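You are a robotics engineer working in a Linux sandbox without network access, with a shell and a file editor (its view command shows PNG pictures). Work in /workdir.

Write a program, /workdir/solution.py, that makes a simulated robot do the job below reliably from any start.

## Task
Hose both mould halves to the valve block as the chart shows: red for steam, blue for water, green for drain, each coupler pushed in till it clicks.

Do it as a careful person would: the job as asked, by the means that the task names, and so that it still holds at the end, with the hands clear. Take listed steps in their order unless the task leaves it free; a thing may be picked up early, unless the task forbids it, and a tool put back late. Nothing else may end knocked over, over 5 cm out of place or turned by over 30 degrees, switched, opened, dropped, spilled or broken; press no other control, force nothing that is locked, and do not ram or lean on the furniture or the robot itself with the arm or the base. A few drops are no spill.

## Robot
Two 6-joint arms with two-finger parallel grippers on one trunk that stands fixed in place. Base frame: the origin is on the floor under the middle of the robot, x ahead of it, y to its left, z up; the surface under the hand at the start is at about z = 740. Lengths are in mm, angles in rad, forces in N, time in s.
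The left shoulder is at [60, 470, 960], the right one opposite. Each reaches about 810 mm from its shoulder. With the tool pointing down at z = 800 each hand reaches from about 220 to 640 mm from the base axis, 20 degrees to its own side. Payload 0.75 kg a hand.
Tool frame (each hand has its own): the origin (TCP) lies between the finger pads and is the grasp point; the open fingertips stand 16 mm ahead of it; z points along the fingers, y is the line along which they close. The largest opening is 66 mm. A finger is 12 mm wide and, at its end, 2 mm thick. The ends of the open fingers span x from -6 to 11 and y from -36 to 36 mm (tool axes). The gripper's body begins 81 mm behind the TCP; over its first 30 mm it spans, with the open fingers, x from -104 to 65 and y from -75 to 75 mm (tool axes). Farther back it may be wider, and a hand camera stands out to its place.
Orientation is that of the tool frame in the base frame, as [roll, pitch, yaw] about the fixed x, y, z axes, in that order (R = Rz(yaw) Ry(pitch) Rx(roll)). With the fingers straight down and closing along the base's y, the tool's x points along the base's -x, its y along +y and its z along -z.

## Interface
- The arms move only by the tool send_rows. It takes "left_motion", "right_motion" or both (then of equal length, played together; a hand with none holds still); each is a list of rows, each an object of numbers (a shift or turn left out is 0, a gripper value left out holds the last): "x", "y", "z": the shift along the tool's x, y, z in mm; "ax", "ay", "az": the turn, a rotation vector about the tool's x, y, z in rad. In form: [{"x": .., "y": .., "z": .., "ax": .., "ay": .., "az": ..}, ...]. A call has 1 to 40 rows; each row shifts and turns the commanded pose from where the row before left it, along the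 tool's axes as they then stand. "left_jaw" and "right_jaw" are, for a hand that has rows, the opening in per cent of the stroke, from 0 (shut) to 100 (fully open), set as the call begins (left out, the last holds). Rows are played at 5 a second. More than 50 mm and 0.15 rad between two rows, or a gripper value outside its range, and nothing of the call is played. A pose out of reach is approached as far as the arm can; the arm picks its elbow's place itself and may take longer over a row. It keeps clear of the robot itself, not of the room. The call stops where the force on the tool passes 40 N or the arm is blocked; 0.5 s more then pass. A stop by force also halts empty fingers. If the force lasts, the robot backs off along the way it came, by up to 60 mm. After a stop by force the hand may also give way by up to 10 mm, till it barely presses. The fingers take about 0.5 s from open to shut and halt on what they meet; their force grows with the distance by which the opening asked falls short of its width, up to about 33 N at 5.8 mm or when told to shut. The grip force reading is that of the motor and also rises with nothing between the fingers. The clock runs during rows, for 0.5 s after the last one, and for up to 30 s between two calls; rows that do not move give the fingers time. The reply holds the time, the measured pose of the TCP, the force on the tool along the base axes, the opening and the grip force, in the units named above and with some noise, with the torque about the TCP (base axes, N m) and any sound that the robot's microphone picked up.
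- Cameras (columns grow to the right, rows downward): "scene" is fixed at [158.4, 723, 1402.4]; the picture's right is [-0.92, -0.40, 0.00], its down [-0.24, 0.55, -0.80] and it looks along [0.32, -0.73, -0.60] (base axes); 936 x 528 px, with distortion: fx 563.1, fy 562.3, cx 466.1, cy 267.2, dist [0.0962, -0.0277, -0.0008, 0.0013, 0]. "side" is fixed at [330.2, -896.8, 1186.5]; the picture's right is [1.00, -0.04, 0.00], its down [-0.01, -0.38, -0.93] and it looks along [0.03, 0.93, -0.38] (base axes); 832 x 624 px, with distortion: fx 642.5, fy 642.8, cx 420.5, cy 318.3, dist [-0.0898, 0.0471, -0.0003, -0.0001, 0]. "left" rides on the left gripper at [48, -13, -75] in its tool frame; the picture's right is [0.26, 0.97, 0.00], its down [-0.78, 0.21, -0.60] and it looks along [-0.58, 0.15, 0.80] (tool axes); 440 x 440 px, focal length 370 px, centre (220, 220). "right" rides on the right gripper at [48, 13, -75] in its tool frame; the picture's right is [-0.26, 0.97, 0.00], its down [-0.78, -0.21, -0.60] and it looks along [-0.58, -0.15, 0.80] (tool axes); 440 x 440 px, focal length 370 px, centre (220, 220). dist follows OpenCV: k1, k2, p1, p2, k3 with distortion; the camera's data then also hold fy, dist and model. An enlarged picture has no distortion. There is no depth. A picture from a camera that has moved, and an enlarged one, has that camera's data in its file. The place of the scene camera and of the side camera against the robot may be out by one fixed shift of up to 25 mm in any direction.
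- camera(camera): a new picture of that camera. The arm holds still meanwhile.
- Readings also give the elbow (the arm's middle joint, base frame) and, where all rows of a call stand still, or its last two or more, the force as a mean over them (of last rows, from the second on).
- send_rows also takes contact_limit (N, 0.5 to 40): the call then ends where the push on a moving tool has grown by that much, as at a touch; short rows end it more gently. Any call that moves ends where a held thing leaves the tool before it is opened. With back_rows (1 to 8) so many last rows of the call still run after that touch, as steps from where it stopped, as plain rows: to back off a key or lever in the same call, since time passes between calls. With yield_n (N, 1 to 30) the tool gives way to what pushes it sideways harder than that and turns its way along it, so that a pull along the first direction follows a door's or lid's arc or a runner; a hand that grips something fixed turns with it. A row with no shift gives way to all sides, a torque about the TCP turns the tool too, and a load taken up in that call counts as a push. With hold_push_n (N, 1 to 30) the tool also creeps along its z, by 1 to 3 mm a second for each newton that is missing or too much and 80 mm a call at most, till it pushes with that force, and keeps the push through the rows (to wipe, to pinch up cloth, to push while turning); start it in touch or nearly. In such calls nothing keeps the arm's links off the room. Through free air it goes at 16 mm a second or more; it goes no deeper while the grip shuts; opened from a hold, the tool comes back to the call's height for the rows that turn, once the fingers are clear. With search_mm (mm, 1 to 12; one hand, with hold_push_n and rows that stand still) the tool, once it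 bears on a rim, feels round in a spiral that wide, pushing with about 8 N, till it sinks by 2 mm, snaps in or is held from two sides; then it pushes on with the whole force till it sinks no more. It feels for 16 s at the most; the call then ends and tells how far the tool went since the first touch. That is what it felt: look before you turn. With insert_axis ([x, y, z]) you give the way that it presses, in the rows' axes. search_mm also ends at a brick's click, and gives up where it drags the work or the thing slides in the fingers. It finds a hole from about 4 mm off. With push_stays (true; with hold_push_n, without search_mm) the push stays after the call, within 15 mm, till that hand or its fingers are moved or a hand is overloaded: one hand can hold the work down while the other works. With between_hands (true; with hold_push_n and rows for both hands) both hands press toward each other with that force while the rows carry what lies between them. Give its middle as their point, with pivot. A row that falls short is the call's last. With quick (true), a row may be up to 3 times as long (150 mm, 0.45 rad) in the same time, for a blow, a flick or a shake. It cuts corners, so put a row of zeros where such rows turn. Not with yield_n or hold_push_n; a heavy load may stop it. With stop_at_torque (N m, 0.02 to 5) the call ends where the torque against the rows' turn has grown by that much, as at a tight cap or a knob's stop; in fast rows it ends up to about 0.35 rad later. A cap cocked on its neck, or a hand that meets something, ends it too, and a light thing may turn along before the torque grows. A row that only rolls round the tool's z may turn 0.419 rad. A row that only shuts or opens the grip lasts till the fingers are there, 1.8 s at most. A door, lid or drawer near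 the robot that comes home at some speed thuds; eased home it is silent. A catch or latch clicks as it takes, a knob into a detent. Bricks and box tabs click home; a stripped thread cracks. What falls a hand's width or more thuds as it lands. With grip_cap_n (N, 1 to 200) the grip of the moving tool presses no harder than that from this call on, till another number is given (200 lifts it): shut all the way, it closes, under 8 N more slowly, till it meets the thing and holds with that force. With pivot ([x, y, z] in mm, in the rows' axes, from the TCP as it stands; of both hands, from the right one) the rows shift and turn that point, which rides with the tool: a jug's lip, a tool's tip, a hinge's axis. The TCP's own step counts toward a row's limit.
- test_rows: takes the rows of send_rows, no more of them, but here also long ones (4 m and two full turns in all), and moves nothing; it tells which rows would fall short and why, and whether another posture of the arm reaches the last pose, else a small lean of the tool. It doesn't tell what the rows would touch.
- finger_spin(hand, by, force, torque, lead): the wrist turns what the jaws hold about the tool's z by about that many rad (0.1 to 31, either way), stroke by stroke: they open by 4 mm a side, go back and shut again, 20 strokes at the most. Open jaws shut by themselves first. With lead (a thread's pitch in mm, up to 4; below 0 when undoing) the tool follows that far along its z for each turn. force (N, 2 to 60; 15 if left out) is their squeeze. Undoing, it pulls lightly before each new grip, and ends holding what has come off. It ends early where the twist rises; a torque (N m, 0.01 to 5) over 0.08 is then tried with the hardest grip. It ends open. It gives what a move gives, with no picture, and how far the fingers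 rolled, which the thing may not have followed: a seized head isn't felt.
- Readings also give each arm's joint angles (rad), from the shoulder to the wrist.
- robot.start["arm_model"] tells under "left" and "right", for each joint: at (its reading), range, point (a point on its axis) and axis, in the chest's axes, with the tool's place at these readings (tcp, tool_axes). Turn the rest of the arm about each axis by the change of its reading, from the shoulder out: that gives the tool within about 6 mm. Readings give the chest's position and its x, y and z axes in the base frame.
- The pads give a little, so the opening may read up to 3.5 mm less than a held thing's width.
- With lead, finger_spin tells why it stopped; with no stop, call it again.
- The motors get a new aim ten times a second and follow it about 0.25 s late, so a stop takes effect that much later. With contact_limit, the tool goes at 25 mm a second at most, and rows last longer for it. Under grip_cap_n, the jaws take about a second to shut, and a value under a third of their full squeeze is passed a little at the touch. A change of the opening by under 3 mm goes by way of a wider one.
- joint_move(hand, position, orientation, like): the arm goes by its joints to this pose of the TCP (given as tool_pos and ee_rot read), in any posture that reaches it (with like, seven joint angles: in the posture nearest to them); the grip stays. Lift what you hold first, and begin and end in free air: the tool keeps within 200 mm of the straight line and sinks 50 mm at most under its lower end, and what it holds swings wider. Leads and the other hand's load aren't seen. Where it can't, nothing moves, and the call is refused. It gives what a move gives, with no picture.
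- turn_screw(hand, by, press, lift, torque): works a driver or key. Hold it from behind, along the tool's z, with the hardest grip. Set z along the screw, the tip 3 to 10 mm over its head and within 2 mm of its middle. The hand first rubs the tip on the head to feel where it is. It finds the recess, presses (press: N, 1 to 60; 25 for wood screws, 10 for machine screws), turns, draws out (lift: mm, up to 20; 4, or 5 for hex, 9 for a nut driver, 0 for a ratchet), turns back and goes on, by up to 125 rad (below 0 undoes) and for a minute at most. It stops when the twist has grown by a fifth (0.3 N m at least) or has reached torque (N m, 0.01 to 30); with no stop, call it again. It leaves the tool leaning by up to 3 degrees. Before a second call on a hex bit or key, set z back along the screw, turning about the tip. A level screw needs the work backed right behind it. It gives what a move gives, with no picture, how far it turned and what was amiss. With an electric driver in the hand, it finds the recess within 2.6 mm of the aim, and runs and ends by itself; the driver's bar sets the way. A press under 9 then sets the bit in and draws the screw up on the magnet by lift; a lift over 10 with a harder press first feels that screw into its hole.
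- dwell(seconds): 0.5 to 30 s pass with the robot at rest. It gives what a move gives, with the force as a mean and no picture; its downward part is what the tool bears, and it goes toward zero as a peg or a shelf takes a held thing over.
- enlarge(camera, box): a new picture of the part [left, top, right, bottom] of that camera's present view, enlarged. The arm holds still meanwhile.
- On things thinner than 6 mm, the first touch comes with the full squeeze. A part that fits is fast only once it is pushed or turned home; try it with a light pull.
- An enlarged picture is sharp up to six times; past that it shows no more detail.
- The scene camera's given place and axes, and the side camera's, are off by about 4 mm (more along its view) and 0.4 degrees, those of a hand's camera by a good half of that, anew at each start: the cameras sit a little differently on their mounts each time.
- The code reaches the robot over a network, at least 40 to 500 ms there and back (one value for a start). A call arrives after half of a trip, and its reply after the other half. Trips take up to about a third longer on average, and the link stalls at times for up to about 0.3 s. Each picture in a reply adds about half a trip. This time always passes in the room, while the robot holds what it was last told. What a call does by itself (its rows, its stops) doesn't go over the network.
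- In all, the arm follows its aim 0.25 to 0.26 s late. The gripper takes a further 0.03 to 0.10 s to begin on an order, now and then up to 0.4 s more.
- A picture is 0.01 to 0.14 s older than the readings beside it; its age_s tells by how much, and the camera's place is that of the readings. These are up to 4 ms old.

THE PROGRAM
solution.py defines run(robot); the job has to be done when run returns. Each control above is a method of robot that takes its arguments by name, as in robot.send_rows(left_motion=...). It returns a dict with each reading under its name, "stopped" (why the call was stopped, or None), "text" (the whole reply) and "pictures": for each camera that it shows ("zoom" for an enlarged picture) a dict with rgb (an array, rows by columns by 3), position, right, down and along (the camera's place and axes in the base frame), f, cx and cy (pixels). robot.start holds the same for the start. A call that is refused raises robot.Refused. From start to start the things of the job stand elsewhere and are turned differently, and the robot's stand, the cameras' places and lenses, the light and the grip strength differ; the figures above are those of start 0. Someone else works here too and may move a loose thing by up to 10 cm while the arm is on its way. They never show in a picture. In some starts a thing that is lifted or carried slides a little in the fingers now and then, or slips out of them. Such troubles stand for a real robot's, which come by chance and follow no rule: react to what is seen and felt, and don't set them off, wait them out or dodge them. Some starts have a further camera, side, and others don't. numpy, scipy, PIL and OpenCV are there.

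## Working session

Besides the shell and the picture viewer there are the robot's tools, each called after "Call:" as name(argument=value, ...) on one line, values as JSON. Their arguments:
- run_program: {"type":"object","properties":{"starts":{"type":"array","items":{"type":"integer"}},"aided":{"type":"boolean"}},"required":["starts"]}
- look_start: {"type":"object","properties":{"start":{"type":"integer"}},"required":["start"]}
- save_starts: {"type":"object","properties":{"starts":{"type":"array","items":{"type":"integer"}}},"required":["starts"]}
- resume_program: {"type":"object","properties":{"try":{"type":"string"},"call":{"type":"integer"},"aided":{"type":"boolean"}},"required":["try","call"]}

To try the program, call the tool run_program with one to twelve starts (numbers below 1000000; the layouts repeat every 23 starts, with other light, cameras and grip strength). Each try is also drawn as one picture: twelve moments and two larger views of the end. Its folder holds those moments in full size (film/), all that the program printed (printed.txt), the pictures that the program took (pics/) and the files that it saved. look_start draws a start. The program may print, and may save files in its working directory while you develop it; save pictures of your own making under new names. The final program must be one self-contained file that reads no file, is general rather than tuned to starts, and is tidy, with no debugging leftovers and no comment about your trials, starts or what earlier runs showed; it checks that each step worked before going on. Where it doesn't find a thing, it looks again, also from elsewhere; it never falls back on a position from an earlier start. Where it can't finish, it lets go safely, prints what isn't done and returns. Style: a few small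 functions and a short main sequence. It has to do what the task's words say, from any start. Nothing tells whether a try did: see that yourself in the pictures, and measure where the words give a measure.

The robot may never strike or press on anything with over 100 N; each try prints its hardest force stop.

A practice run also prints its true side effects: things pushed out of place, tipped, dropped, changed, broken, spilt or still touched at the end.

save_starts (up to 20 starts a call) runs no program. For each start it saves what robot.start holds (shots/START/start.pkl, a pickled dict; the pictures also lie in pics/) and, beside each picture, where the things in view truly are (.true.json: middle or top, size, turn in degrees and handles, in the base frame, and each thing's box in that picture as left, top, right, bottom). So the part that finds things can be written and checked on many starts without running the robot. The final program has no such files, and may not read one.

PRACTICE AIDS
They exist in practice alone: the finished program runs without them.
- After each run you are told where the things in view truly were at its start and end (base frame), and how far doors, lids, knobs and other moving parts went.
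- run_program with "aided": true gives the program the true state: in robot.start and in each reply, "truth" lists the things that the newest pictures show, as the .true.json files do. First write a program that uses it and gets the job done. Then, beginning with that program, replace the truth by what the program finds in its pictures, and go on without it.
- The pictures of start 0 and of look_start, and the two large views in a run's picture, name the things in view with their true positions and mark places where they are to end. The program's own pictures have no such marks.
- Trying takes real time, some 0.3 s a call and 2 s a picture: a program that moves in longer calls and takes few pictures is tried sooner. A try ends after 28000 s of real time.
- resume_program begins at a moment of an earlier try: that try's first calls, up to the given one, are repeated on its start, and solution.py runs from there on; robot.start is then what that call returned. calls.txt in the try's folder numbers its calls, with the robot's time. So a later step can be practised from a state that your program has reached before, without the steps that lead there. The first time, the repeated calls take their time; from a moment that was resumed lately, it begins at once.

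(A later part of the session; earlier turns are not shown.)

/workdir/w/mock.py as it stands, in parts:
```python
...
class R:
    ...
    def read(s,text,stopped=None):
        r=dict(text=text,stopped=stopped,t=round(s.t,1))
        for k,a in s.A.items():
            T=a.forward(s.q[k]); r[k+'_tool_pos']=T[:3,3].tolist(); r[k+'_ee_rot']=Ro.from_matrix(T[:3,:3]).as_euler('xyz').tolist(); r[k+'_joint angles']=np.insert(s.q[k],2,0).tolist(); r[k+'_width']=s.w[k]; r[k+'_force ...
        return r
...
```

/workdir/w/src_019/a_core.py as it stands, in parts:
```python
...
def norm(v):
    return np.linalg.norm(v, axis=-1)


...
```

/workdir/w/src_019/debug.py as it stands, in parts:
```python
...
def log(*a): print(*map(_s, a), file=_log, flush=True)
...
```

```bash
cd /workdir; sed -n '421,$p' src/c_skills.py; cat src/d_main.py; cat src/debug.py
```

```text
    """Lift the hose clear of the others and lay it on top, its free couplers before the gap between mould and valves."""
    arm, start, length = choose_hose_grip(row, hose, parts)
    gap, loose = row.gap(hose.ports[0]), len(hose.open) == 2
    hang = max(length, HOSE_LENGTH - length) if loose else length
    heading = np.sign(np.cross(start[:3, 0], hose.spot - start[:3, 3])[2]) * np.pi / 2 if loose else 0
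    upright, facing = hand_axes(direction(bearing(-start[:3, 0]))), hand_axes(direction(row.layout[2] + heading))
    foot, top, reach = start[:3, 3] - (0 if loose else 35) * row.axes[0], hang + 90, TAIL + .9 * hang
    try:
        take_hose(arm, hose, start)
        hose.spot = (hose.spot + foot) / 2 * [1, 1, 0] + AXIS_Z * UP
        for height in np.linspace(20, top, 4 if loose else 3):
            swing(row, arm, hose, length, foot + height * UP, upright)
        snap(arm)  #D
        hose.spot = row.place(-85, gap)
        swing(row, arm, hose, length, row.place(-120, gap) + top * UP, facing)
        for angle in (1.2, .8, .4, 0):
            swing(row, arm, hose, length, row.place(-85 - reach * np.cos(angle), gap) + (22 + reach * np.sin(angle)) * UP, facing)
        snap(arm)  #D
    except Trouble:
        if arm.width > 4 and arm.hand[2, 3] > TABLE + 80:
            arm.move(shifted(arm.hand, (TABLE + 80 - arm.hand[2, 3]) * UP), step=25, touching=True)
        raise
    finally:
        let_go(arm)
    return hang < HOSE_LENGTH / 2 + 50


# ---------------------------------------------------------------- seating

def tip_offset(arm, place, axis):
    """The held coupler's tip against a port: depth, to the left, upward."""
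    part = in_room(arm, arm.held)
    offset = np.array([axis, *across(axis)]) @ (part.at + TIP * part.axis - place)
    log('   tip', offset, 'angle', np.degrees(np.array(across(axis)) @ part.axis))  #D
    return offset


def sight_port(view, colour, place, axis):
    disc = fit(view, disc_outline, Part(colour, place, axis, 0), .05, .002, .002, (4, 2, 1))
    log('port', disc.at - place, disc.quality)  #D
    return disc.at if disc.quality > .25 and norm(disc.at - place) < 5 else place


def press(arm, poses, force, point):
    """Go through these poses while the soft joints wind up to give the force at the point."""
    def windup(force):
        return arm.jacobian(arm.q).T @ np.r_[force, np.cross(point - poses[0][:3, 3], force)] / 1000 / STIFFNESS

    straight, sideways = windup(force), windup(np.cross(UP, unit(force)))
    relief = (np.clip(straight[0], -.12, .12) - straight[0]) / sideways[0]    # the first joint must not wind up too far
    ahead = arm.sag + arm.way * arm.drag * np.sign(force[0]) + straight + relief * sideways
    log('PUSH', force[0], relief)  #D
    text, stop = arm.send([row for T in poses for row in arm.rows_to(arm.joints_for(T) + ahead, 30.)])
    if norm(force) > 24 and norm(arm.force) < 12:        # the robot has given up the aim
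        log('GAVE UP')  #D
        arm.aim = arm.q
    return text


def relax(arm):
    return arm.send(arm.rows_to(arm.q, 45.))[0]


def push_home(arm, place, axis, roll):
    """Push harder and harder, with a slight twist, till the latch clicks; without a click, a light pull decides."""
    depth, heard = tip_offset(arm, place, axis)[0], ''
    twist = .1 * np.sign(place[1] - arm.shoulder[1])
    for force in (15, 22, 27, 32, 38, 44, 50):
        rolls = roll + np.array([0, twist, twist, 0] if 20 < force < 40 else [0])
        heard += press(arm, [offer_pose(arm.held, place, axis, r, -max(depth, 8)) for r in rolls], force * axis, place)
        depth = tip_offset(arm, place, axis)[0]
        if 'snap' in heard or depth < 4 or depth > 20 or -axis @ arm.force > 35:
            break
    heard += relax(arm)
    if 'snap' in heard or depth < 4:
        return 'snap' in heard
    press(arm, [arm.hand], -10 * axis, place)
    relax(arm)
    find_held(arm, arm.look(), 'pulled')
    return tip_offset(arm, place, axis)[0] > 13


def seat(row, arm, port):
    """Line the held coupler up with its port by sight and push it in."""
    place, axis = row.places[port], row.axes[port]

    def roll():
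        best = offer_roll(row, arm, arm.held, port, 4)
        if best is None:
            raise Trouble('the port is out of reach with this grip')
        return best

    carry(row, arm, offer_pose(arm.held, place, axis, roll(), 42))
    for nudge in ((0, 0), (0, 0), (0, 1.5), (1.5, -.8), (-1.5, -.8)):
        for gap in (30, 20):
            arm.move(offer_pose(arm.held, place, axis, roll(), gap), after=int(gap == 20))
        view = arm.look()
        find_held(arm, view, 'port')
        aim, lean = sight_port(view, arm.held.colour, place, axis) + nudge @ np.array(across(axis)), roll()
        for gap in (13, 7, 3, 2, 1):
            arm.move(offer_pose(arm.held, aim, axis, lean, gap))
            if norm(tip_offset(arm, aim, axis)[1:]) < .6 and gap <= 3:
                break
        arm.move(offer_pose(arm.held, aim, axis, lean, -5), step=4, touching=True)
        if push_home(arm, aim, axis, lean):
            return
        log('NO CLICK')  #D
        arm.move(offer_pose(arm.held, aim, axis, lean, 12), step=8)
    raise Trouble('the coupler does not click in')


def standing_out(row, view, port):
    """The coupler at a plugged port and how far it is from home; None if the port is bare."""
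    colour, place, axis = PORT_COLOUR[port], row.places[port], row.axes[port]
    if any(norm(np.cross(unit(disc.at - view.eye), place - view.eye)) < 10 for disc in find_discs(view)):
        return None, np.inf
    home = place - (TIP - NIPPLE) * axis
    along, aside = grid(np.arange(-4, 15), np.arange(-3, 4)).T
    guess = likeliest(view, colour, home - np.outer(along, axis) + np.outer(aside, across(axis)[0]), np.tile(axis, (len(along), 1)))
    part = fit(view, coupler_outline, guess, .05, .01, .01, (3, 2, 1))
    out = (sight_port(view, colour, place, axis) - part.at) @ axis - (TIP - NIPPLE)
    log('CHECK', port, out, (home - part.at) @ axis, guess.quality, part)  #D
    return part, out if part.quality > .3 else 0


# ---------------------------------------------------------------- the job

def connect_end(row, hose, job, whim):
    """Take a free coupler to its port, or to a place from where that can be done."""
    job, view = hover(row, job)
    arm = job.arm
    try:
        take(row, job, view, whim)
        draw_out(arm)
        if job.direct:
            seat(row, arm, job.port)
            row.plugged.add(job.port)
            hose.open.remove(job.port)
            hose.spot, hose.failures = row.place(-90, row.gap(job.port)), 0
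            log('DONE', job.port)  #D
        else:
            put_down(row, arm, hose, PORT_ALONG[job.port], 500)
            hose.failures += 1
    except Trouble as trouble:
        log('TROUBLE', trouble)  #D
        hose.spot = (hose.spot + arm.hand[:3, 3]) / 2 * [1, 1, 0] + AXIS_Z * UP
        if arm.held:
            put_down(row, arm, hose, row.gap(job.port), 40)
        raise
    finally:
        let_go(arm)


def advance(row, hoses, hose):
    """The next step with this hose: lay it out if it lies badly, else connect an end."""
    def whim():
        return CHANCE.uniform(0, .06 * hose.failures)

    found = look_for(row, hoses, hose)
    hose.spot = np.mean([part.at for part, _ in found], 0)
    job = plan(row, [(part, port, cost + 10 * whim()) for part, port, cost in choose_ports(row, hose, found)])
    mess = next(mess for part, mess in found if part is job.part)
    ready = hose.tidy and job.direct and mess < .12 and not row.cramped(job.part.at + GRIP_ALONG * job.part.axis)
    log('STATE', hose.tidy, job.direct, mess, row.local(job.part.at), ready, hose.layings)  #D
    hose.tidy = False
    if ready or hose.layings == 2:
        hose.layings = 0
        connect_end(row, hose, job, whim)
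        hose.tidy = True
    else:
        hose.layings += 1
        hose.tidy = lay_out(row, hose, [part for part, _ in found])


def inspect(row, hoses):
    """Look at the plugged ports again, and reopen those that have lost their coupler."""
    for arm in row.arms:
        arm.popped = False
    for group in np.arange(12).reshape(4, 3):
        point = row.places[group[1]] - 20 * row.axes[group[1]]
        arm = row.arms[int(point[1] < 0)]
        view = look_at(row, arm, point, (hand_axes(direction(.5 * bearing(point - arm.shoulder)), pitch) for pitch in (.1, .3, .5)), 220)
        parts = []  #D
        for port in row.plugged.intersection(group):
            part, out = standing_out(row, view, port)
            parts.append(part)  #D
            if part is None:
                log('BARE', port)  #D
                hose = next(hose for hose in hoses if port in hose.ports)
                row.plugged.remove(port)
                hose.open, hose.tidy = sorted(hose.open + [port]), False
                hose.spot = row.place(-60, PORT_ALONG[port])
        keep(view, 'check', parts)  #D


def connect_all(row):
    hoses = find_hoses(row, survey(row))
    for _ in range(70):
        try:
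            if len(row.plugged) == 12 or any(arm.popped for arm in row.arms):
                inspect(row, hoses)
        except Trouble:
            continue
        waiting = [hose for hose in hoses if hose.open and hose.failures < 12]
        if not waiting:
            break
        hose = min(waiting, key=lambda hose: hose.failures // 6)
        try:
            advance(row, hoses, hose)
        except Trouble as trouble:
            hose.failures += 1
            log('FAILED', hose.open, trouble)  #D
            print(hose.open, str(trouble)[:32], end='; ')  #D


def run(robot):
    row = Row([Arm(robot, 'left'), Arm(robot, 'right')])
    try:
        connect_all(row)
    except (Trouble, robot.Refused) as trouble:
        print('Stopped early: %s.' % trouble)
    for arm in row.arms:
        with suppress(Trouble, robot.Refused):
            park([arm])
    for port in sorted(set(range(12)) - row.plugged):
        print('Not done: %s at %s.' % (COLOUR_NAMES[PORT_COLOUR[port]], GROUP_NAMES[port // 3]))
import numpy as np, cv2, time, json
np.set_printoptions(precision=2, suppress=True, linewidth=250)
_log = open('log.txt', 'w'); _moves = open('moves.jsonl', 'w'); _n = [0]
def _s(x):
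    if isinstance(x, tuple) and hasattr(x, 'quality'): return '<%s %s %s q%.2f>' % (' RBG'[x.colour], np.round(x.at, 1), np.round(x.axis, 2).tolist(), x.quality)
    if isinstance(x, list): return '[' + ', '.join(map(_s, x)) + ']'
    if isinstance(x, float): return '%.2f' % x
    return str(x)
def log(*a): print(*map(_s, a), file=_log, flush=True)
def log_reply(arm, r):
    known = ('t:', 'left_', 'right_', 'chest', 'left joints', 'right joints', 'stops so')
    arm.last = r
    log(arm.side[0], 't', r['t'], 'at', arm.hand[:3, 3].round(1), 'lag', ((arm.aim - arm.q) * 1e3).round().astype(int), 'F', np.array(r[arm.side + '_force']), 'w', arm.width, *[l for l in r['text'].split('\n') if not l.startswith(known)])
def log_move(arm, T, start, goal, way):
    d = difference(arm.hand, T)
    log('   off', d[:3].round(1), np.degrees(d[3:]).round(1))
    print(json.dumps(dict(side=arm.side, t=arm.last['t'], held=bool(arm.held), stopped=bool(arm.last['stopped']), **{k: np.round(v, 5).tolist() for k, v in dict(start=start, goal=goal, q=arm.q, aim=arm.aim, way0=way, way=arm.way, drag=arm.drag, sag=arm.sag, off=d).items()})), file=_moves, flush=True)
def keep(view, tag, parts=(), path=()):
    im = np.ascontiguousarray(view.rgb[:, :, ::-1])
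    for p in parts:
        if p is None: continue
        a0, a1 = view.pixel(np.array([p.at, p.at + 35.5 * p.axis])).astype(int).tolist()
        cv2.line(im, a0, a1, (255, 255, 255), 1); cv2.circle(im, a0, 3, (255, 255, 255), -1)
    for q in path: cv2.circle(im, view.pixel(q).round().astype(int).tolist(), 1, (255, 255, 255), -1)
    _n[0] += 1; cv2.imwrite('k%03d_%s.jpg' % (_n[0], tag), im); log('PIC', _n[0], tag)
def snap(arm):
    _n[0] += 1; cv2.imwrite('k%03d_scene.jpg' % _n[0], np.ascontiguousarray(arm.robot.camera(camera='scene')['pictures']['scene']['rgb'][:, :, ::-1])); log('PIC', _n[0], 'scene')
```

View /workdir/start0/pics/000_scene.png

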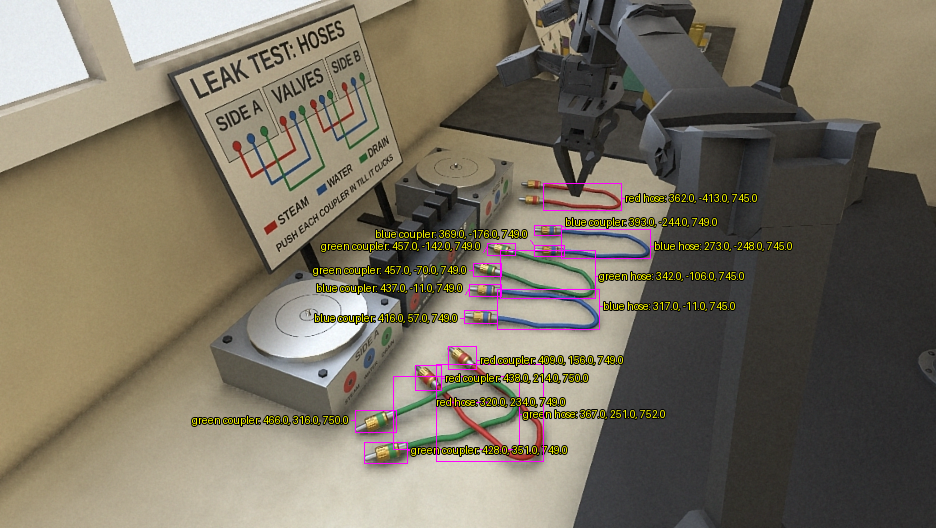

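```bash
cd /workdir; ls runs | tail -30; ls runs/019_start0 | head -20; ls runs/019_start0/film; cat w/ev.py; cat w/mock.py; python3 w/ev.py runs/019_start7 runs/019_start6
```

```text
014_start5
014_start8
015_start0
015_start1
015_start10
015_start2
015_start3
015_start4
015_start5
015_start6
015_start7
015_start8
016_start20
016_start3
016_start5
016_start7
017_start3
018_start3
019_start0
019_start1
019_start10
019_start12
019_start2
019_start20
019_start3
019_start4
019_start5
019_start6
019_start7
019_start8
calls.txt
film
film.png
k001_over.jpg
k002_hose.jpg
k003_hose.jpg
k004_gripped.jpg
k005_scene.jpg
k006_scene.jpg
k007_over.jpg
k008_close.jpg
k009_above.jpg
k010_lifted.jpg
k011_port.jpg
k012_over.jpg
k013_hose.jpg
k014_gripped.jpg
k015_scene.jpg
k016_scene.jpg
k017_over.jpg
00_0s.png
01_45s.png
02_84s.png
03_123s.png
04_171s.png
05_241s.png
06_340s.png
07_430s.png
08_491s.png
09_582s.png
10_650s.png
11_726s.png
# condensed events: python3 w/ev.py runs/015_start0
import sys,re
for d in sys.argv[1:]:
    out=[];pic=0;line=''
    for l in open(d+'/log.txt'):
        l=l.rstrip()
        if l.startswith('PIC'):
            pic=int(l.split()[1])
        elif l.startswith('PLAN'):
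            m=re.match(r'PLAN (\w)\w+ (\d+) .*> (\S+) \[(\S+?)[,\]].* (True|False)',l); line+=' %s%s@%d%s'%(m[1],m[2],pic,'' if m[5]=='True' else '(relay)')
        elif l.startswith('HOSE GRIP'): line+='L'+l.split()[-1][:-3]
        elif l.startswith('RESYNC'): line+='R'
        elif l.startswith('GAVE'): line+='G'
        elif l.startswith('BARE'): line+=' BARE'+l.split()[1]
        elif l.startswith('way in') and not re.search(r'\[-?0\. +-?0\. +-?0\.\]',l): line+='~'
        elif l.startswith('PUSH'): line+='p' if '-10' not in l[:9] else '<'
        elif 'snap' in l: line+='!'
        elif l.startswith('NO CLICK'): line+='N'
        elif l.startswith('PUT'): line+='_'
        elif l.startswith('DONE'): line+=' ok;'
        elif l.startswith('FAILED'): line+=' X(%s);'%re.sub(r'^FAILED \[.*?\] ','',l).replace('the ','').replace('coupler ','')[:14]
        if 'passed its limit' in l and l[1]==' ': line+='F'
        if 'heard: pop' in l: line+='POP'
        if 'out of reach,' in l: line+='O'
        if 'blocked' in l: line+='B'
    print(d[5:],line)
# crude stand-in for the robot, only to catch programming errors: python3 w/mock.py seed [chaos]
import sys, os, pickle, time, importlib.util, numpy as np, cv2
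from scipy.spatial.transform import Rotation as Ro
os.chdir('/workdir/w/mock')
spec=importlib.util.spec_from_file_location('S','/workdir/solution.py'); S=importlib.util.module_from_spec(spec); spec.loader.exec_module(S)
seed=int(sys.argv[1]); chaos=float(sys.argv[2]) if len(sys.argv)>2 else 0; rng=np.random.default_rng(seed)
COL={1:(200,40,40),2:(40,90,200),3:(40,140,70),4:(210,160,60),0:(150,150,150),9:(20,20,20)}
class R:
    class Refused(Exception): pass
    def __init__(s):
        s.start=pickle.load(open('/workdir/shots/0/start.pkl','rb'))
        s.A={k:S.Arm(s,k) for k in('left','right')}; s.q={k:a.q.copy() for k,a in s.A.items()}; s.aim=dict(s.q); s.w={k:66. for k in s.A}; s.held={k:None for k in s.A}
        s.lay=np.r_[rng.choice([519,570]),rng.uniform(-20,140),0,np.zeros(6)]; s.P,s.X=S.port_places(s.lay); s.t=0; s.C=[]; s.hose={}; s.F={}
        for c,y in((3,350),(1,210),(2,70),(3,-70),(2,-210),(1,-350)):
            yaw=rng.uniform(-.5,.5) if rng.random()>chaos else rng.uniform(-3,3); ax=S.direction(yaw); m=np.array([s.lay[0]-rng.uniform(70,120),s.lay[1]+y+rng.uniform(-20,20),749.5])
            for k in(1,-1): s.C.append(dict(c=c,at=m+k*36*S.across(ax)[0],ax=ax,port=None))
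        s.start={**s.start,**s.read(''),'pictures':{k:s.camera(camera=k)['pictures'][k] for k in s.A}}
    def read(s,text,stopped=None):
        r=dict(text=text,stopped=stopped,t=round(s.t,1))
        for k,a in s.A.items():
            T=a.forward(s.q[k]); r[k+'_tool_pos']=T[:3,3].tolist(); r[k+'_ee_rot']=Ro.from_matrix(T[:3,:3]).as_euler('xyz').tolist(); r[k+'_joint angles']=np.insert(s.q[k],2,0).tolist(); r[k+'_width']=s.w[k]; r[k+'_force']=[s.F.get(k,0.),0,0]
        return r
    def path(s,i):
        A,B=s.C[2*i],s.C[2*i+1]; a,b=A['at']-20*A['ax'],B['at']-20*B['ax']; t=np.linspace(0,1,60)[:,None]; best=None
        for L in range(40,300,10):
            P=(1-t)**3*a+3*t*(1-t)**2*(a-L*A['ax'])+3*t*t*(1-t)*(b-L*B['ax'])+t**3*b; e=abs(np.linalg.norm(np.diff(P,axis=0),axis=1).sum()-385)
            if best is None or e<best[0]: best=(e,P)
        P=best[1]; P[:,2]=745+(a[2]-745)*(1-t[:,0])**12+(b[2]-745)*t[:,0]**12; return P
    def camera(s,camera):
        if camera=='scene': return dict(pictures=dict(scene=dict(rgb=np.zeros((4,4,3),np.uint8))))
        T=s.A[camera].camera_pose(s.q[camera]); im=np.full((880,880,3),215,np.uint8); polys=[]
        an=np.linspace(0,2*np.pi,33)
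        for p,c in zip(s.P,S.PORT_COLOUR):
            for r,cc,d in((15.5,c,0),(5,9,.1)): polys.append((1e4-d,p+r*np.c_[0*an,np.cos(an),np.sin(an)],cc))
        for i in range(6):
            P=s.path(i)
            for a,b in zip(P,P[1:]):
                w=5*S.unit(np.cross(b-a,a-T[:3,3])); e=.2*(b-a); polys.append((np.linalg.norm(a-T[:3,3])+5,np.array([a+w-e,b+w+e,b-w+e,a-w-e]),s.C[2*i]['c']))
        for C in s.C:
            l,u=S.across(C['ax']); ring=np.cos(an)[:,None]*l+np.sin(an)[:,None]*u
            for a,b,r,cc in((-20,-8,6.5,0),(-8,-4.5,9.4,4),(-4.5,4.5,9.5,C['c']),(4.5,19,9.5,4),(19,35.5 if C['port'] is None else 20,3.5,0)):
                A_,B_=C['at']+a*C['ax']+r*ring,C['at']+b*C['ax']+r*ring; d=np.linalg.norm(C['at']-T[:3,3])+(a+b)/200*np.sign((C['at']-T[:3,3])@C['ax'])
                for i in range(32):
                    if (ring[i]+ring[i+1])@(T[:3,3]-A_[i])>0: polys.append((d,np.array([A_[i],A_[i+1],B_[i+1],B_[i]]),cc))
                if (T[:3,3]-A_[0])@C['ax']<0: polys.append((d,A_,cc))
        for _,P,cc in sorted(polys,key=lambda x:-x[0]):
            v=(P-T[:3,3])@T[:3,:3]
            if v[:,2].min()>20: cv2.fillConvexPoly(im,np.int32((v[:,:2]/v[:,2:]*740+439.5)*16),COL[cc],cv2.LINE_8,4)
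        s.t+=.3
        return dict(pictures={camera:dict(rgb=cv2.resize(im,(440,440),interpolation=cv2.INTER_AREA),position=T[:3,3],right=T[:3,0],down=T[:3,1],along=T[:3,2],f=370,cx=220,cy=220)})
    def send_rows(s,**kw):
        text=''; stopped=None
        for k,a in s.A.items():
            rows=kw.get(k+'_motion')
            if not rows: continue
            assert len(rows)<=40; s.t+=.2*len(rows)+.6; T=a.forward(s.aim[k]); jaw=kw.get(k+'_jaw')
            if jaw is not None:
                s.w[k]=jaw*.66; H=a.forward(s.q[k])
                if jaw>30:
                    s.held[k]=None; g=s.hose.pop(k,None)
                    if g is not None:
                        F=[C for C in s.C[2*g:2*g+2] if C['port'] is None]
                        for n,C in enumerate(F): C['at']=np.array([s.lay[0]-85,H[1,3]+(60*n-30)*(len(F)-1),749.5]); C['ax']=S.direction(rng.uniform(-.2,.2))
                if jaw==0:
                    for C in s.C:
                        if np.linalg.norm(C['at']+4*C['ax']-(H@[0,0,8,1])[:3])<9: s.held[k]=(C,(C['at']-H[:3,3])@H[:3,:3]*[1,0,1],C['ax']@H[:3,:3]); s.w[k]=17.5
                    for i in range(6):
                        if s.w[k]==0 and np.linalg.norm(s.path(i)-(H@[0,0,12,1])[:3],axis=1).min()<9: s.hose[k]=i; s.w[k]=7.
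                for C in s.C:
                    if C['port'] is None and not any(h and h[0] is C for h in s.held.values()): C['at'][2]=749.5; C['ax']=S.unit(C['ax']*[1,1,0])
            inport=None; h=s.held[k]
            if h:
                d=h[0]['at']+35.5*h[0]['ax']-s.P; i=np.linalg.norm(d[:,1:],axis=1).argmin()
                if d[i,0]>1 and np.linalg.norm(d[i,1:])<3: inport=i
            q=s.q[k]
            for r in rows:
                v=np.array([r.get(x,0) for x in('x','y','z','ax','ay','az')]); assert np.linalg.norm(v[:3])<=50 and np.linalg.norm(v[3:])<=.15,v
                T=T@S.pose(v[:3],S.turn(v[3:])); s.aim[k]=a.inverse(T,s.aim[k]); q=np.clip(q,s.aim[k]-.012,s.aim[k]+.012)
            s.F[k]=0.
            if inport is not None:
                F=np.linalg.solve(a.jacobian(s.q[k]).T,(s.aim[k]-s.q[k])*S.STIFFNESS*1000)[0]; depth=d[inport,0]; to=None; s.F[k]=-.85*F
                if F>35 and h[0]['port'] is None and rng.random()>chaos: to=15; text='heard: snap'; h[0]['port']=inport
                elif F>-5 or h[0]['port'] is not None: to=max(depth,9)
                elif np.linalg.norm((T-a.forward(s.q[k]))[1:3,3])>8: to=depth-3
                if to: q=a.inverse(S.shifted(a.forward(s.q[k]),[to-depth,0,0]),s.q[k])
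            s.q[k]=q; H=a.forward(q)
            if h:
                h[0]['at'],h[0]['ax']=H[:3,:3]@h[1]+H[:3,3],H[:3,:3]@h[2]
                if inport is None and rng.random()<chaos/10: s.held[k]=None; s.w[k]=0; stopped='left'
            if rng.random()<chaos/20: stopped='force'
            if stopped: s.aim[k]=q
        return s.read(text,stopped)
r=R(); t=time.time(); S.run(r); print('\nports',sorted(int(C['port']) for C in r.C if C['port'] is not None),'colours ok',all(C['port'] is None or S.PORT_COLOUR[C['port']]==C['c'] for C in r.C),'robot t',round(r.t),'real',round(time.time()-t))
019_start7  l3@1L196 l0@7L217 l3@15pp! ok; l0@22pppp! ok; l1@27L189R X(move was stopp); l1@31L189 l4@37pp! ok; l1@42ppp! ok; l7@47L217 r10@55~pp! ok; l7@62L49 l7@67pp! ok; r11@72L196 r11@78pp! ok; r8@83pp! ok; l5@88L210 l5@96L189 l5@101pp! ok; l2@106pp! ok; r6@111(relay)L217 r9@119~_ X(has slid in fi); l6@126L182 l6@133L175 r9@138pp! ok; l6@144pp! ok;
019_start6  l3@1L196 l3@9pp! ok; l0@14ppp! ok; l1@19L189 l4@25pp! ok; l1@30pp! ok; r7@35L217 r10@43~pp! ok; r7@51~pp! ok; r11@56L189 r8@64L168 r11@71 X(fingers closed); r11@75L196 r8@83L203 r11@91~ppp! ok; r8@96L56 r8@101L49 X(hose is caught); r8@104~pp! ok; l5@109L196 l5@115pp! ok; l2@122L91 X(fingers did no); l2@127L91 X(fingers did no); l2@132~pp! ok; r6@137L196 l6@145L203 r6@153~ X(fingers closed); r6@157L196 r9@164~pp! ok; l6@169L98FR X(hose is caught); l6@172L63 r6@177~_ X(port is out of); r6@181L126 X(fingers did no); r6@184L119 X(fingers did no); r6@189~ X(fingers closed); r6@192L133 X(fingers did no); r6@195L56 X(fingers did no); r6@198~FR X(move was stopp); r6@201L140 X(fingers did no); r6@204L56FPOPR X(move was stopp); BARE8 r8@211L49 r8@216pp! ok; l6@221~ X(something is i); l6@224L119FPOPR X(move was stopp); BARE7 r7@231L49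 r7@238L49FR X(move was stopp); r7@241pp! ok;
```

```bash
cd /workdir; for d in runs/019_*; do grep -B1 -A3 -E 'RESYNC|GAVE' $d/log.txt | awk -v d=$d 'BEGIN{RS="--\n"} !/passed its limit/ && !/stopped/ {print d; print}' | cut -c1-220; done | head -120; python3 w/ev.py runs/019_start{0,1,2,3,4,5,8,10,12,20}
```

```text
runs/019_start4
l t 589.90 at [469.  -55.6 790.5] lag [  6 -34  73  14 -43  -5] F [ 2.4 -2.9  2.5] w 2.20
RESYNC
   off [ 2.  -2.3 10.3] [-1.3 -1.1  0.3]
l t 591.10 at [466.3 -54.1 786.7] lag [  0  -5   1  -5 -11   1] F [-12.2  14.2   2.7] w 26.20
above <R [466.8 -61.7 752.4] [0.97, -0.14, -0.19] q0.70> <R [467.  -61.8 752.3] [0.97, -0.14, -0.19] q0.79>

runs/019_start8
l t 748.30 at [472.4 -27.5 807.6] lag [  0 -49  91   8 -59  -9] F [-1.1  1.4  1.6] w 1.20
RESYNC
   off [ 6.8  4.5 -1.8] [0.5 0.1 1. ]
l t 749.20 at [469.1 -34.5 793.7] lag [ 6  0 15 -6  0 10] F [ 2.4 -2.5  1.6] w 1.20
   off [-0.9  0.4  3.6] [-0.8 -0.3 -0.5]

019_start0  l0@1L196 l3@7pp! ok; l0@12L70 l0@17pp! ok; l1@22L189 l4@28pp! ok; l1@33pp! ok; r7@38L210 r7@46~pp! ok; r10@52pp! ok; r11@57L203 r8@64pp! ok; r11@70ppp! ok; l5@75L189 l2@83ppp! ok; l5@89L112 l5@95L63FR X(move was stopp); l5@99~ X(fingers closed); l5@102L77 X(fingers did no); l5@105L70FR X(move was stopp); l5@108~pp! ok; r6@113L196 r6@119pp! ok; r9@125L49 r9@130~pp! ok;
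019_start1  l0@1L196 l0@7pp! ok; l3@12~ppp! ok; l1@18L196 l1@24pp! ok; l4@29pp! ok; r7@34L210 r10@42pp! ok; r7@47L49 r7@52L49 r7@57ppp! ok; r11@62L196 r8@68pp! ok; r11@73pp! ok; l5@79L196 l2@85pp! ok; l5@90L77FR X(move was stopp); l5@94L98FR X(move was stopp); l5@97~pp! ok; r6@102L196 r6@108L196 r6@114 r6@115pNpRp!BR ok; r9@123L21 X(fingers did no); r9@128L28 r9@133~pp! ok;
019_start2  l3@1L126 l0@14L112 l3@22~pp! ok; l0@30ppp! ok; l1@35L224 l1@43L175 l4@48pp! ok; l1@53L77 l1@58~pp! ok; r7@63L224 r10@72~pp! ok; r7@83~pp! ok; r11@88L196 r11@94ppp! ok; r8@99pp! ok; l5@104L147 l2@112L189 l5@117~pp! ok; l2@122L98 l2@127~pp! ok; r6@132L203 r6@138pp! ok; r9@145L84 X(fingers did no); r9@150L84 X(fingers did no); r9@155~ppp! ok;
019_start3  l0@1L189 l0@7pp! ok; l3@12pp! ok; l1@17L119 l4@26L126 l1@38pp! ok; l4@46pp! ok; r7@51L196 r7@59pp! ok; r10@64pp! ok; X(no free is to ); X(no free is to ); X(no free is to ); X(no free is to ); X(no free is to ); X(no free is to ); l5@129L196 l2@135 l2@136pp! ok; l5@141L91 X(fingers did no); l5@145L91FR X(move was stopp); l5@148~pp! ok; r6@153L196 r6@159pp! ok; r9@164pp! ok; l11@177(relay)L63 X(no free is to ); X(no free is to ); X(no free is to ); X(no free is to ); X(no free is to ); X(no free is to );
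019_start4  l3@1L196 l0@7ppp! ok; l3@12~pp! ok; l1@17L196 l1@23ppp! ok; l4@28pp! ok; r10@33L196 r7@39pp! ok; r10@44pp! ok; r11@50L196 r11@56pp! ok; r8@61pRp!BR ok; l5@66L196 l2@72L196 l2@78ppp! ok; l5@83pp! ok; r6@88(relay)L196 l6@94_ X(has slid in fi); l6@98L196 l6@104Rppp! ok; r9@109L28 r9@114L42 r9@121~pp! ok;
019_start5  l0@1L196 l0@9pp! ok; l3@14pp! ok; l1@19L210 l4@27~pp! ok; l1@33L49 l1@38L49FR X(move was stopp); l1@43 l1@44~ppp! ok; r7@49L231 r10@57L182 r7@62pp! ok; r10@67pp! ok; r11@72L196 r8@78L196 r11@85pp! ok; r8@90pp! ok; l5@96L196 l5@103~ X(something is i); l5@108L203 X(fingers did no); l5@114L203 l2@122 X(fingers closed); l2@125L203 l5@131L210 l5@139~pp! ok; l2@146L63 l2@151 l2@152pp! ok; r6@157L196 r6@163pp! ok; r9@168L56 X(fingers did no); r9@171L63 X(fingers did no); r9@174~ppp! ok;
019_start8  l0@1L196 l0@7ppp! ok; l3@12pp! ok; l1@17L196 l1@23L196 l4@29ppp! ok; l1@34ppp! ok; l7@39L196 l7@45pp! ok; r10@50pp! ok; r11@55L196 r11@61L196 X(fingers did no); r11@65pp! ok; r8@70pp! ok; l5@75L196 l2@81L196 l5@88~pp! ok; l2@95L49 l2@100 X(is not where i); l2@102L56 X(fingers did no); l2@105L77 X(fingers did no); l2@108 X(is not where i); l2@110L98 X(fingers did no); l2@113L91 X(fingers did no); r6@116(relay)L196 l6@122Rppp! ok; r9@127L28 r9@134L42 r9@141~ X(something is i); r9@144L35 r9@151L42 r9@158~ X(something is i); r9@161L112 X(fingers did no); r9@164L42 r9@169~pp! ok; l2@174 l2@175~pp! ok;
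019_start10  l0@1L189 l0@7pp! ok; l3@12pp! ok; l1@17L196 l1@23pp! ok; l4@28L28 l4@33L49 l4@38pp! ok; r7@43L196 r7@49~pp! ok; r10@54pp! ok; r11@59L210 r11@67L196 r8@72pp! ok; r11@77L91 X(fingers did no); r11@80L21 r11@85pp! ok; l5@90L196 l2@96pp! ok; l5@102L91FR X(move was stopp); l5@105L98FR X(move was stopp); l5@108~pp! ok; r6@113L196 r6@119pp! ok; r9@124L63FR X(move was stopp); r9@127L91 r9@132~ppp! ok;
019_start12  l0@1L203 l0@9ppp! ok; l3@14pp! ok; l1@21L196 l4@27ppp! ok; l1@32ppp! ok; l7@37L217 r7@46~FR X(fingers closed); r7@49L196 r7@57~pp! ok; r10@62pp! ok; l8@67L196 r11@73pp! ok; r8@78pp! ok; l5@83L196 l5@89pp! ok; l2@94pp! ok; r6@99(relay)L189 l6@106L196 X(fingers did no); l6@111~pp! ok; r9@116L21 X(fingers did no); r9@121L105 X(fingers did no); r9@124~ X(something is i); r9@127L133 X(fingers did no); r9@130L105 X(fingers did no); r9@133~ X(something is i); r9@136L126 X(fingers did no); r9@139L126 X(fingers did no); r9@142~ X(something is i); r9@145L140 X(fingers did no); r9@148L98 X(fingers did no); r9@151~pp! ok;
019_start20  l3@1L196 l0@7ppp! ok; l3@12~ppp! ok; l1@19L196 l1@25pp! ok; l4@30pp! ok; r7@35L196 r7@41pp! ok; r10@46pp! ok; r11@51L203 r8@57L189 r8@63pp! ok; r11@68pp! ok; l5@74L196 l5@80L196 l2@86pp! ok; l5@92L77FR X(move was stopp); l5@95L126 l5@100pp! ok; r6@105L196 r6@111L196 r9@117pp! ok; r6@123pp! ok;
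```

```bash
cd /workdir; for d in runs/01[0-8]_*; do [ -f $d/log.txt ] && grep -B3 -A2 -E 'GAVE' $d/log.txt | cut -c1-200 | sed "s|^|${d:5} |"; done | head -60; grep -h -o -E "lag \[[^]]*\] F \[[^]]*\]" runs/019_*/log.txt | wc -l
```

```text
6429
```

```bash
cd /workdir; grep -B5 -A6 -E 'RESYNC' runs/019_start1/log.txt | tail -32 | cut -c1-230; echo; grep -B5 -A6 -E 'RESYNC' runs/019_start4/log.txt | head -16 | cut -c1-230; echo; python3 - <<'E'
import glob,re,numpy as np
# all replies with a big lag and little force, outside pushes
for f in sorted(glob.glob('runs/01[2-9]_*/log.txt')):
    L=open(f).read().split('\n')
    for i,l in enumerate(L):
        m=re.search(r'lag \[([^]]*)\] F \[([^]]*)\]',l)
        if not m: continue
        lag=np.array(m[1].split(),float); F=np.array(m[2].split(),float)
        if abs(lag).max()>70 and np.linalg.norm(F)<12:
            print(f[5:-8],'PUSH' if L[i-1].startswith('PUSH') else '    ',l[:170])
E
```

```text
   off [-10.5  -5.1  -2.7] [ 0.4  1.7 -1. ]
FAILED [5] the move was stopped: stopped in row 3 (left hand): the force on the tool passed its limit at 40 N (the readings are from after the stop); the commanded pose is now the measured one
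--
hose colour 1.00 1.00
PIC 96 gripped
l t 509.20 at [378.2 195.9 783.7] lag [37  2 16 11  6 14] F [20.5 -5.6 -2.4] w 7.00
   off [24.8  5.8  6.2] [-1.5 -2.6  1.3]
l t 510.80 at [389.8 200.4 852.6] lag [100 -36  23  47  89  29] F [ 6.3 -0.6 -3. ] w 7.00 stopped in row 4 (left hand): the force on the tool passed its limit at 45 N (the readings are from after the stop); the commanded pose is n
RESYNC
   off [36.4 10.3 -8.9] [-1.1 -3.8  1.5]
l t 511.90 at [383.3 197.9 816.3] lag [-4  4  3 -5 -6  7] F [ 5.4 -0.7  1.4] w 7.00
   off [-6.6 -2.5 -3.7] [ 0.5  0.6 -0.8]
l t 513.50 at [366.4 191.  886. ] lag [-21 -12 -19  -7 -10  -9] F [-1.7  0.9 -4.7] w 30.10
   off [-14.8  -7.2  -4. ] [ 0.5  1.6 -1.3]
FAILED [5] the move was stopped: stopped in row 4 (left hand): the force on the tool passed its limit at 45 N (the readings are from after the stop); the commanded pose is now the measured one
--
r t 642.00 at [536.7  -2.2 786.6] lag [-4 -6 -3 -6 -3  0] F [-12.2 -13.1   1.8] w 16.60
   off [-0.6 -0.7 -0.5] [-0.5 -0.2 -0. ]
   tip [ 4.38 -0.81 -0.37] angle [-0.02  0.18]
PUSH 15.00 0.00
r t 643.00 at [542.6  -3.5 787.8] lag [-72  -4 -27 -28   9   6] F [-3.6 10.1 -1.3] w 16.60
RESYNC
   tip [10.35 -1.86  1.42] angle [0.4  1.16]
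PUSH 22.00 0.00
r t 644.50 at [548.8  -3.3 787.6] lag [-101    3  -24  -30    9    3] F [-1.  -2.9 -7.4] w 16.60 heard: snap stopped in row 5 (right hand): the arm was blocked; the commanded pose is now the measured one
RESYNC
   tip [16.64 -1.45  1.42] angle [0.54 1.5 ]
r t 645.30 at [548.8  -3.2 787.7] lag [-1 -1  2  3 -2 -3] F [ 1.8 -1.4 -5.6] w 16.60
DONE 6
r t 647.70 at [530.1 -14.7 886.6] lag [ -2 -15 -11   9 -20 -16] F [ 0.2 -0.6 -4.3] w 30.40
   off [-4.1 -1.7 -3.4] [-1.   1.  -0.4]
r t 649.80 at [ 403.7 -165.2  953.7] lag [-17  -9  23   5 -24 -20] F [ 7.5  8.5 -0.2] w 65.60

r t 372.30 at [536.4   8.9 783.6] lag [ -5  17 -30   1   1  -4] F [-16.8 -14.7   4.4] w 17.50
   off [-3.9  1.  -0.5] [ 0.3  0.4 -0.1]
   tip [ 1.1   0.95 -0.77] angle [-0.12 -0.43]
PUSH 15.00 0.00
r t 373.30 at [544.9   6.1 784.6] lag [-70  11 -36 -24  -3   7] F [-11.1   0.    1.8] w 17.50
RESYNC
   tip [ 9.64 -1.82  0.7 ] angle [-0.08  0.28]
PUSH 22.00 0.00
r t 374.80 at [553.6   6.2 785.3] lag [-97   3 -21 -46  19  16] F [ 1.3  0.7 -7.5] w 17.30 heard: snap stopped in row 5 (right hand): the arm was blocked; the commanded pose is now the measured one
RESYNC
   tip [18.39 -1.56  1.99] angle [-0.06  1.34]
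r t 375.50 at [553.6   6.2 785.3] lag [-1  1 -2  6  2 -2] F [ 6.1  4.7 -7.4] w 17.30
DONE 8
r t 377.80 at [537.8 -11.  887.1] lag [ -4 -13 -12   6 -14  -3] F [ 0.7 -0.7 -5. ] w 30.50
   off [-2.7 -2.4 -2.9] [-1.   0.6 -0.1]
r t 380.90 at [ 300.9 -432.7 1009.7] lag [-23   6  21  -7 -22 -29] F [4.4 2.6 1.8] w 66.00
Traceback (most recent call last):
  File "<stdin>", line 8, in <module>
ValueError: could not convert string to float: '-7.70,'
```

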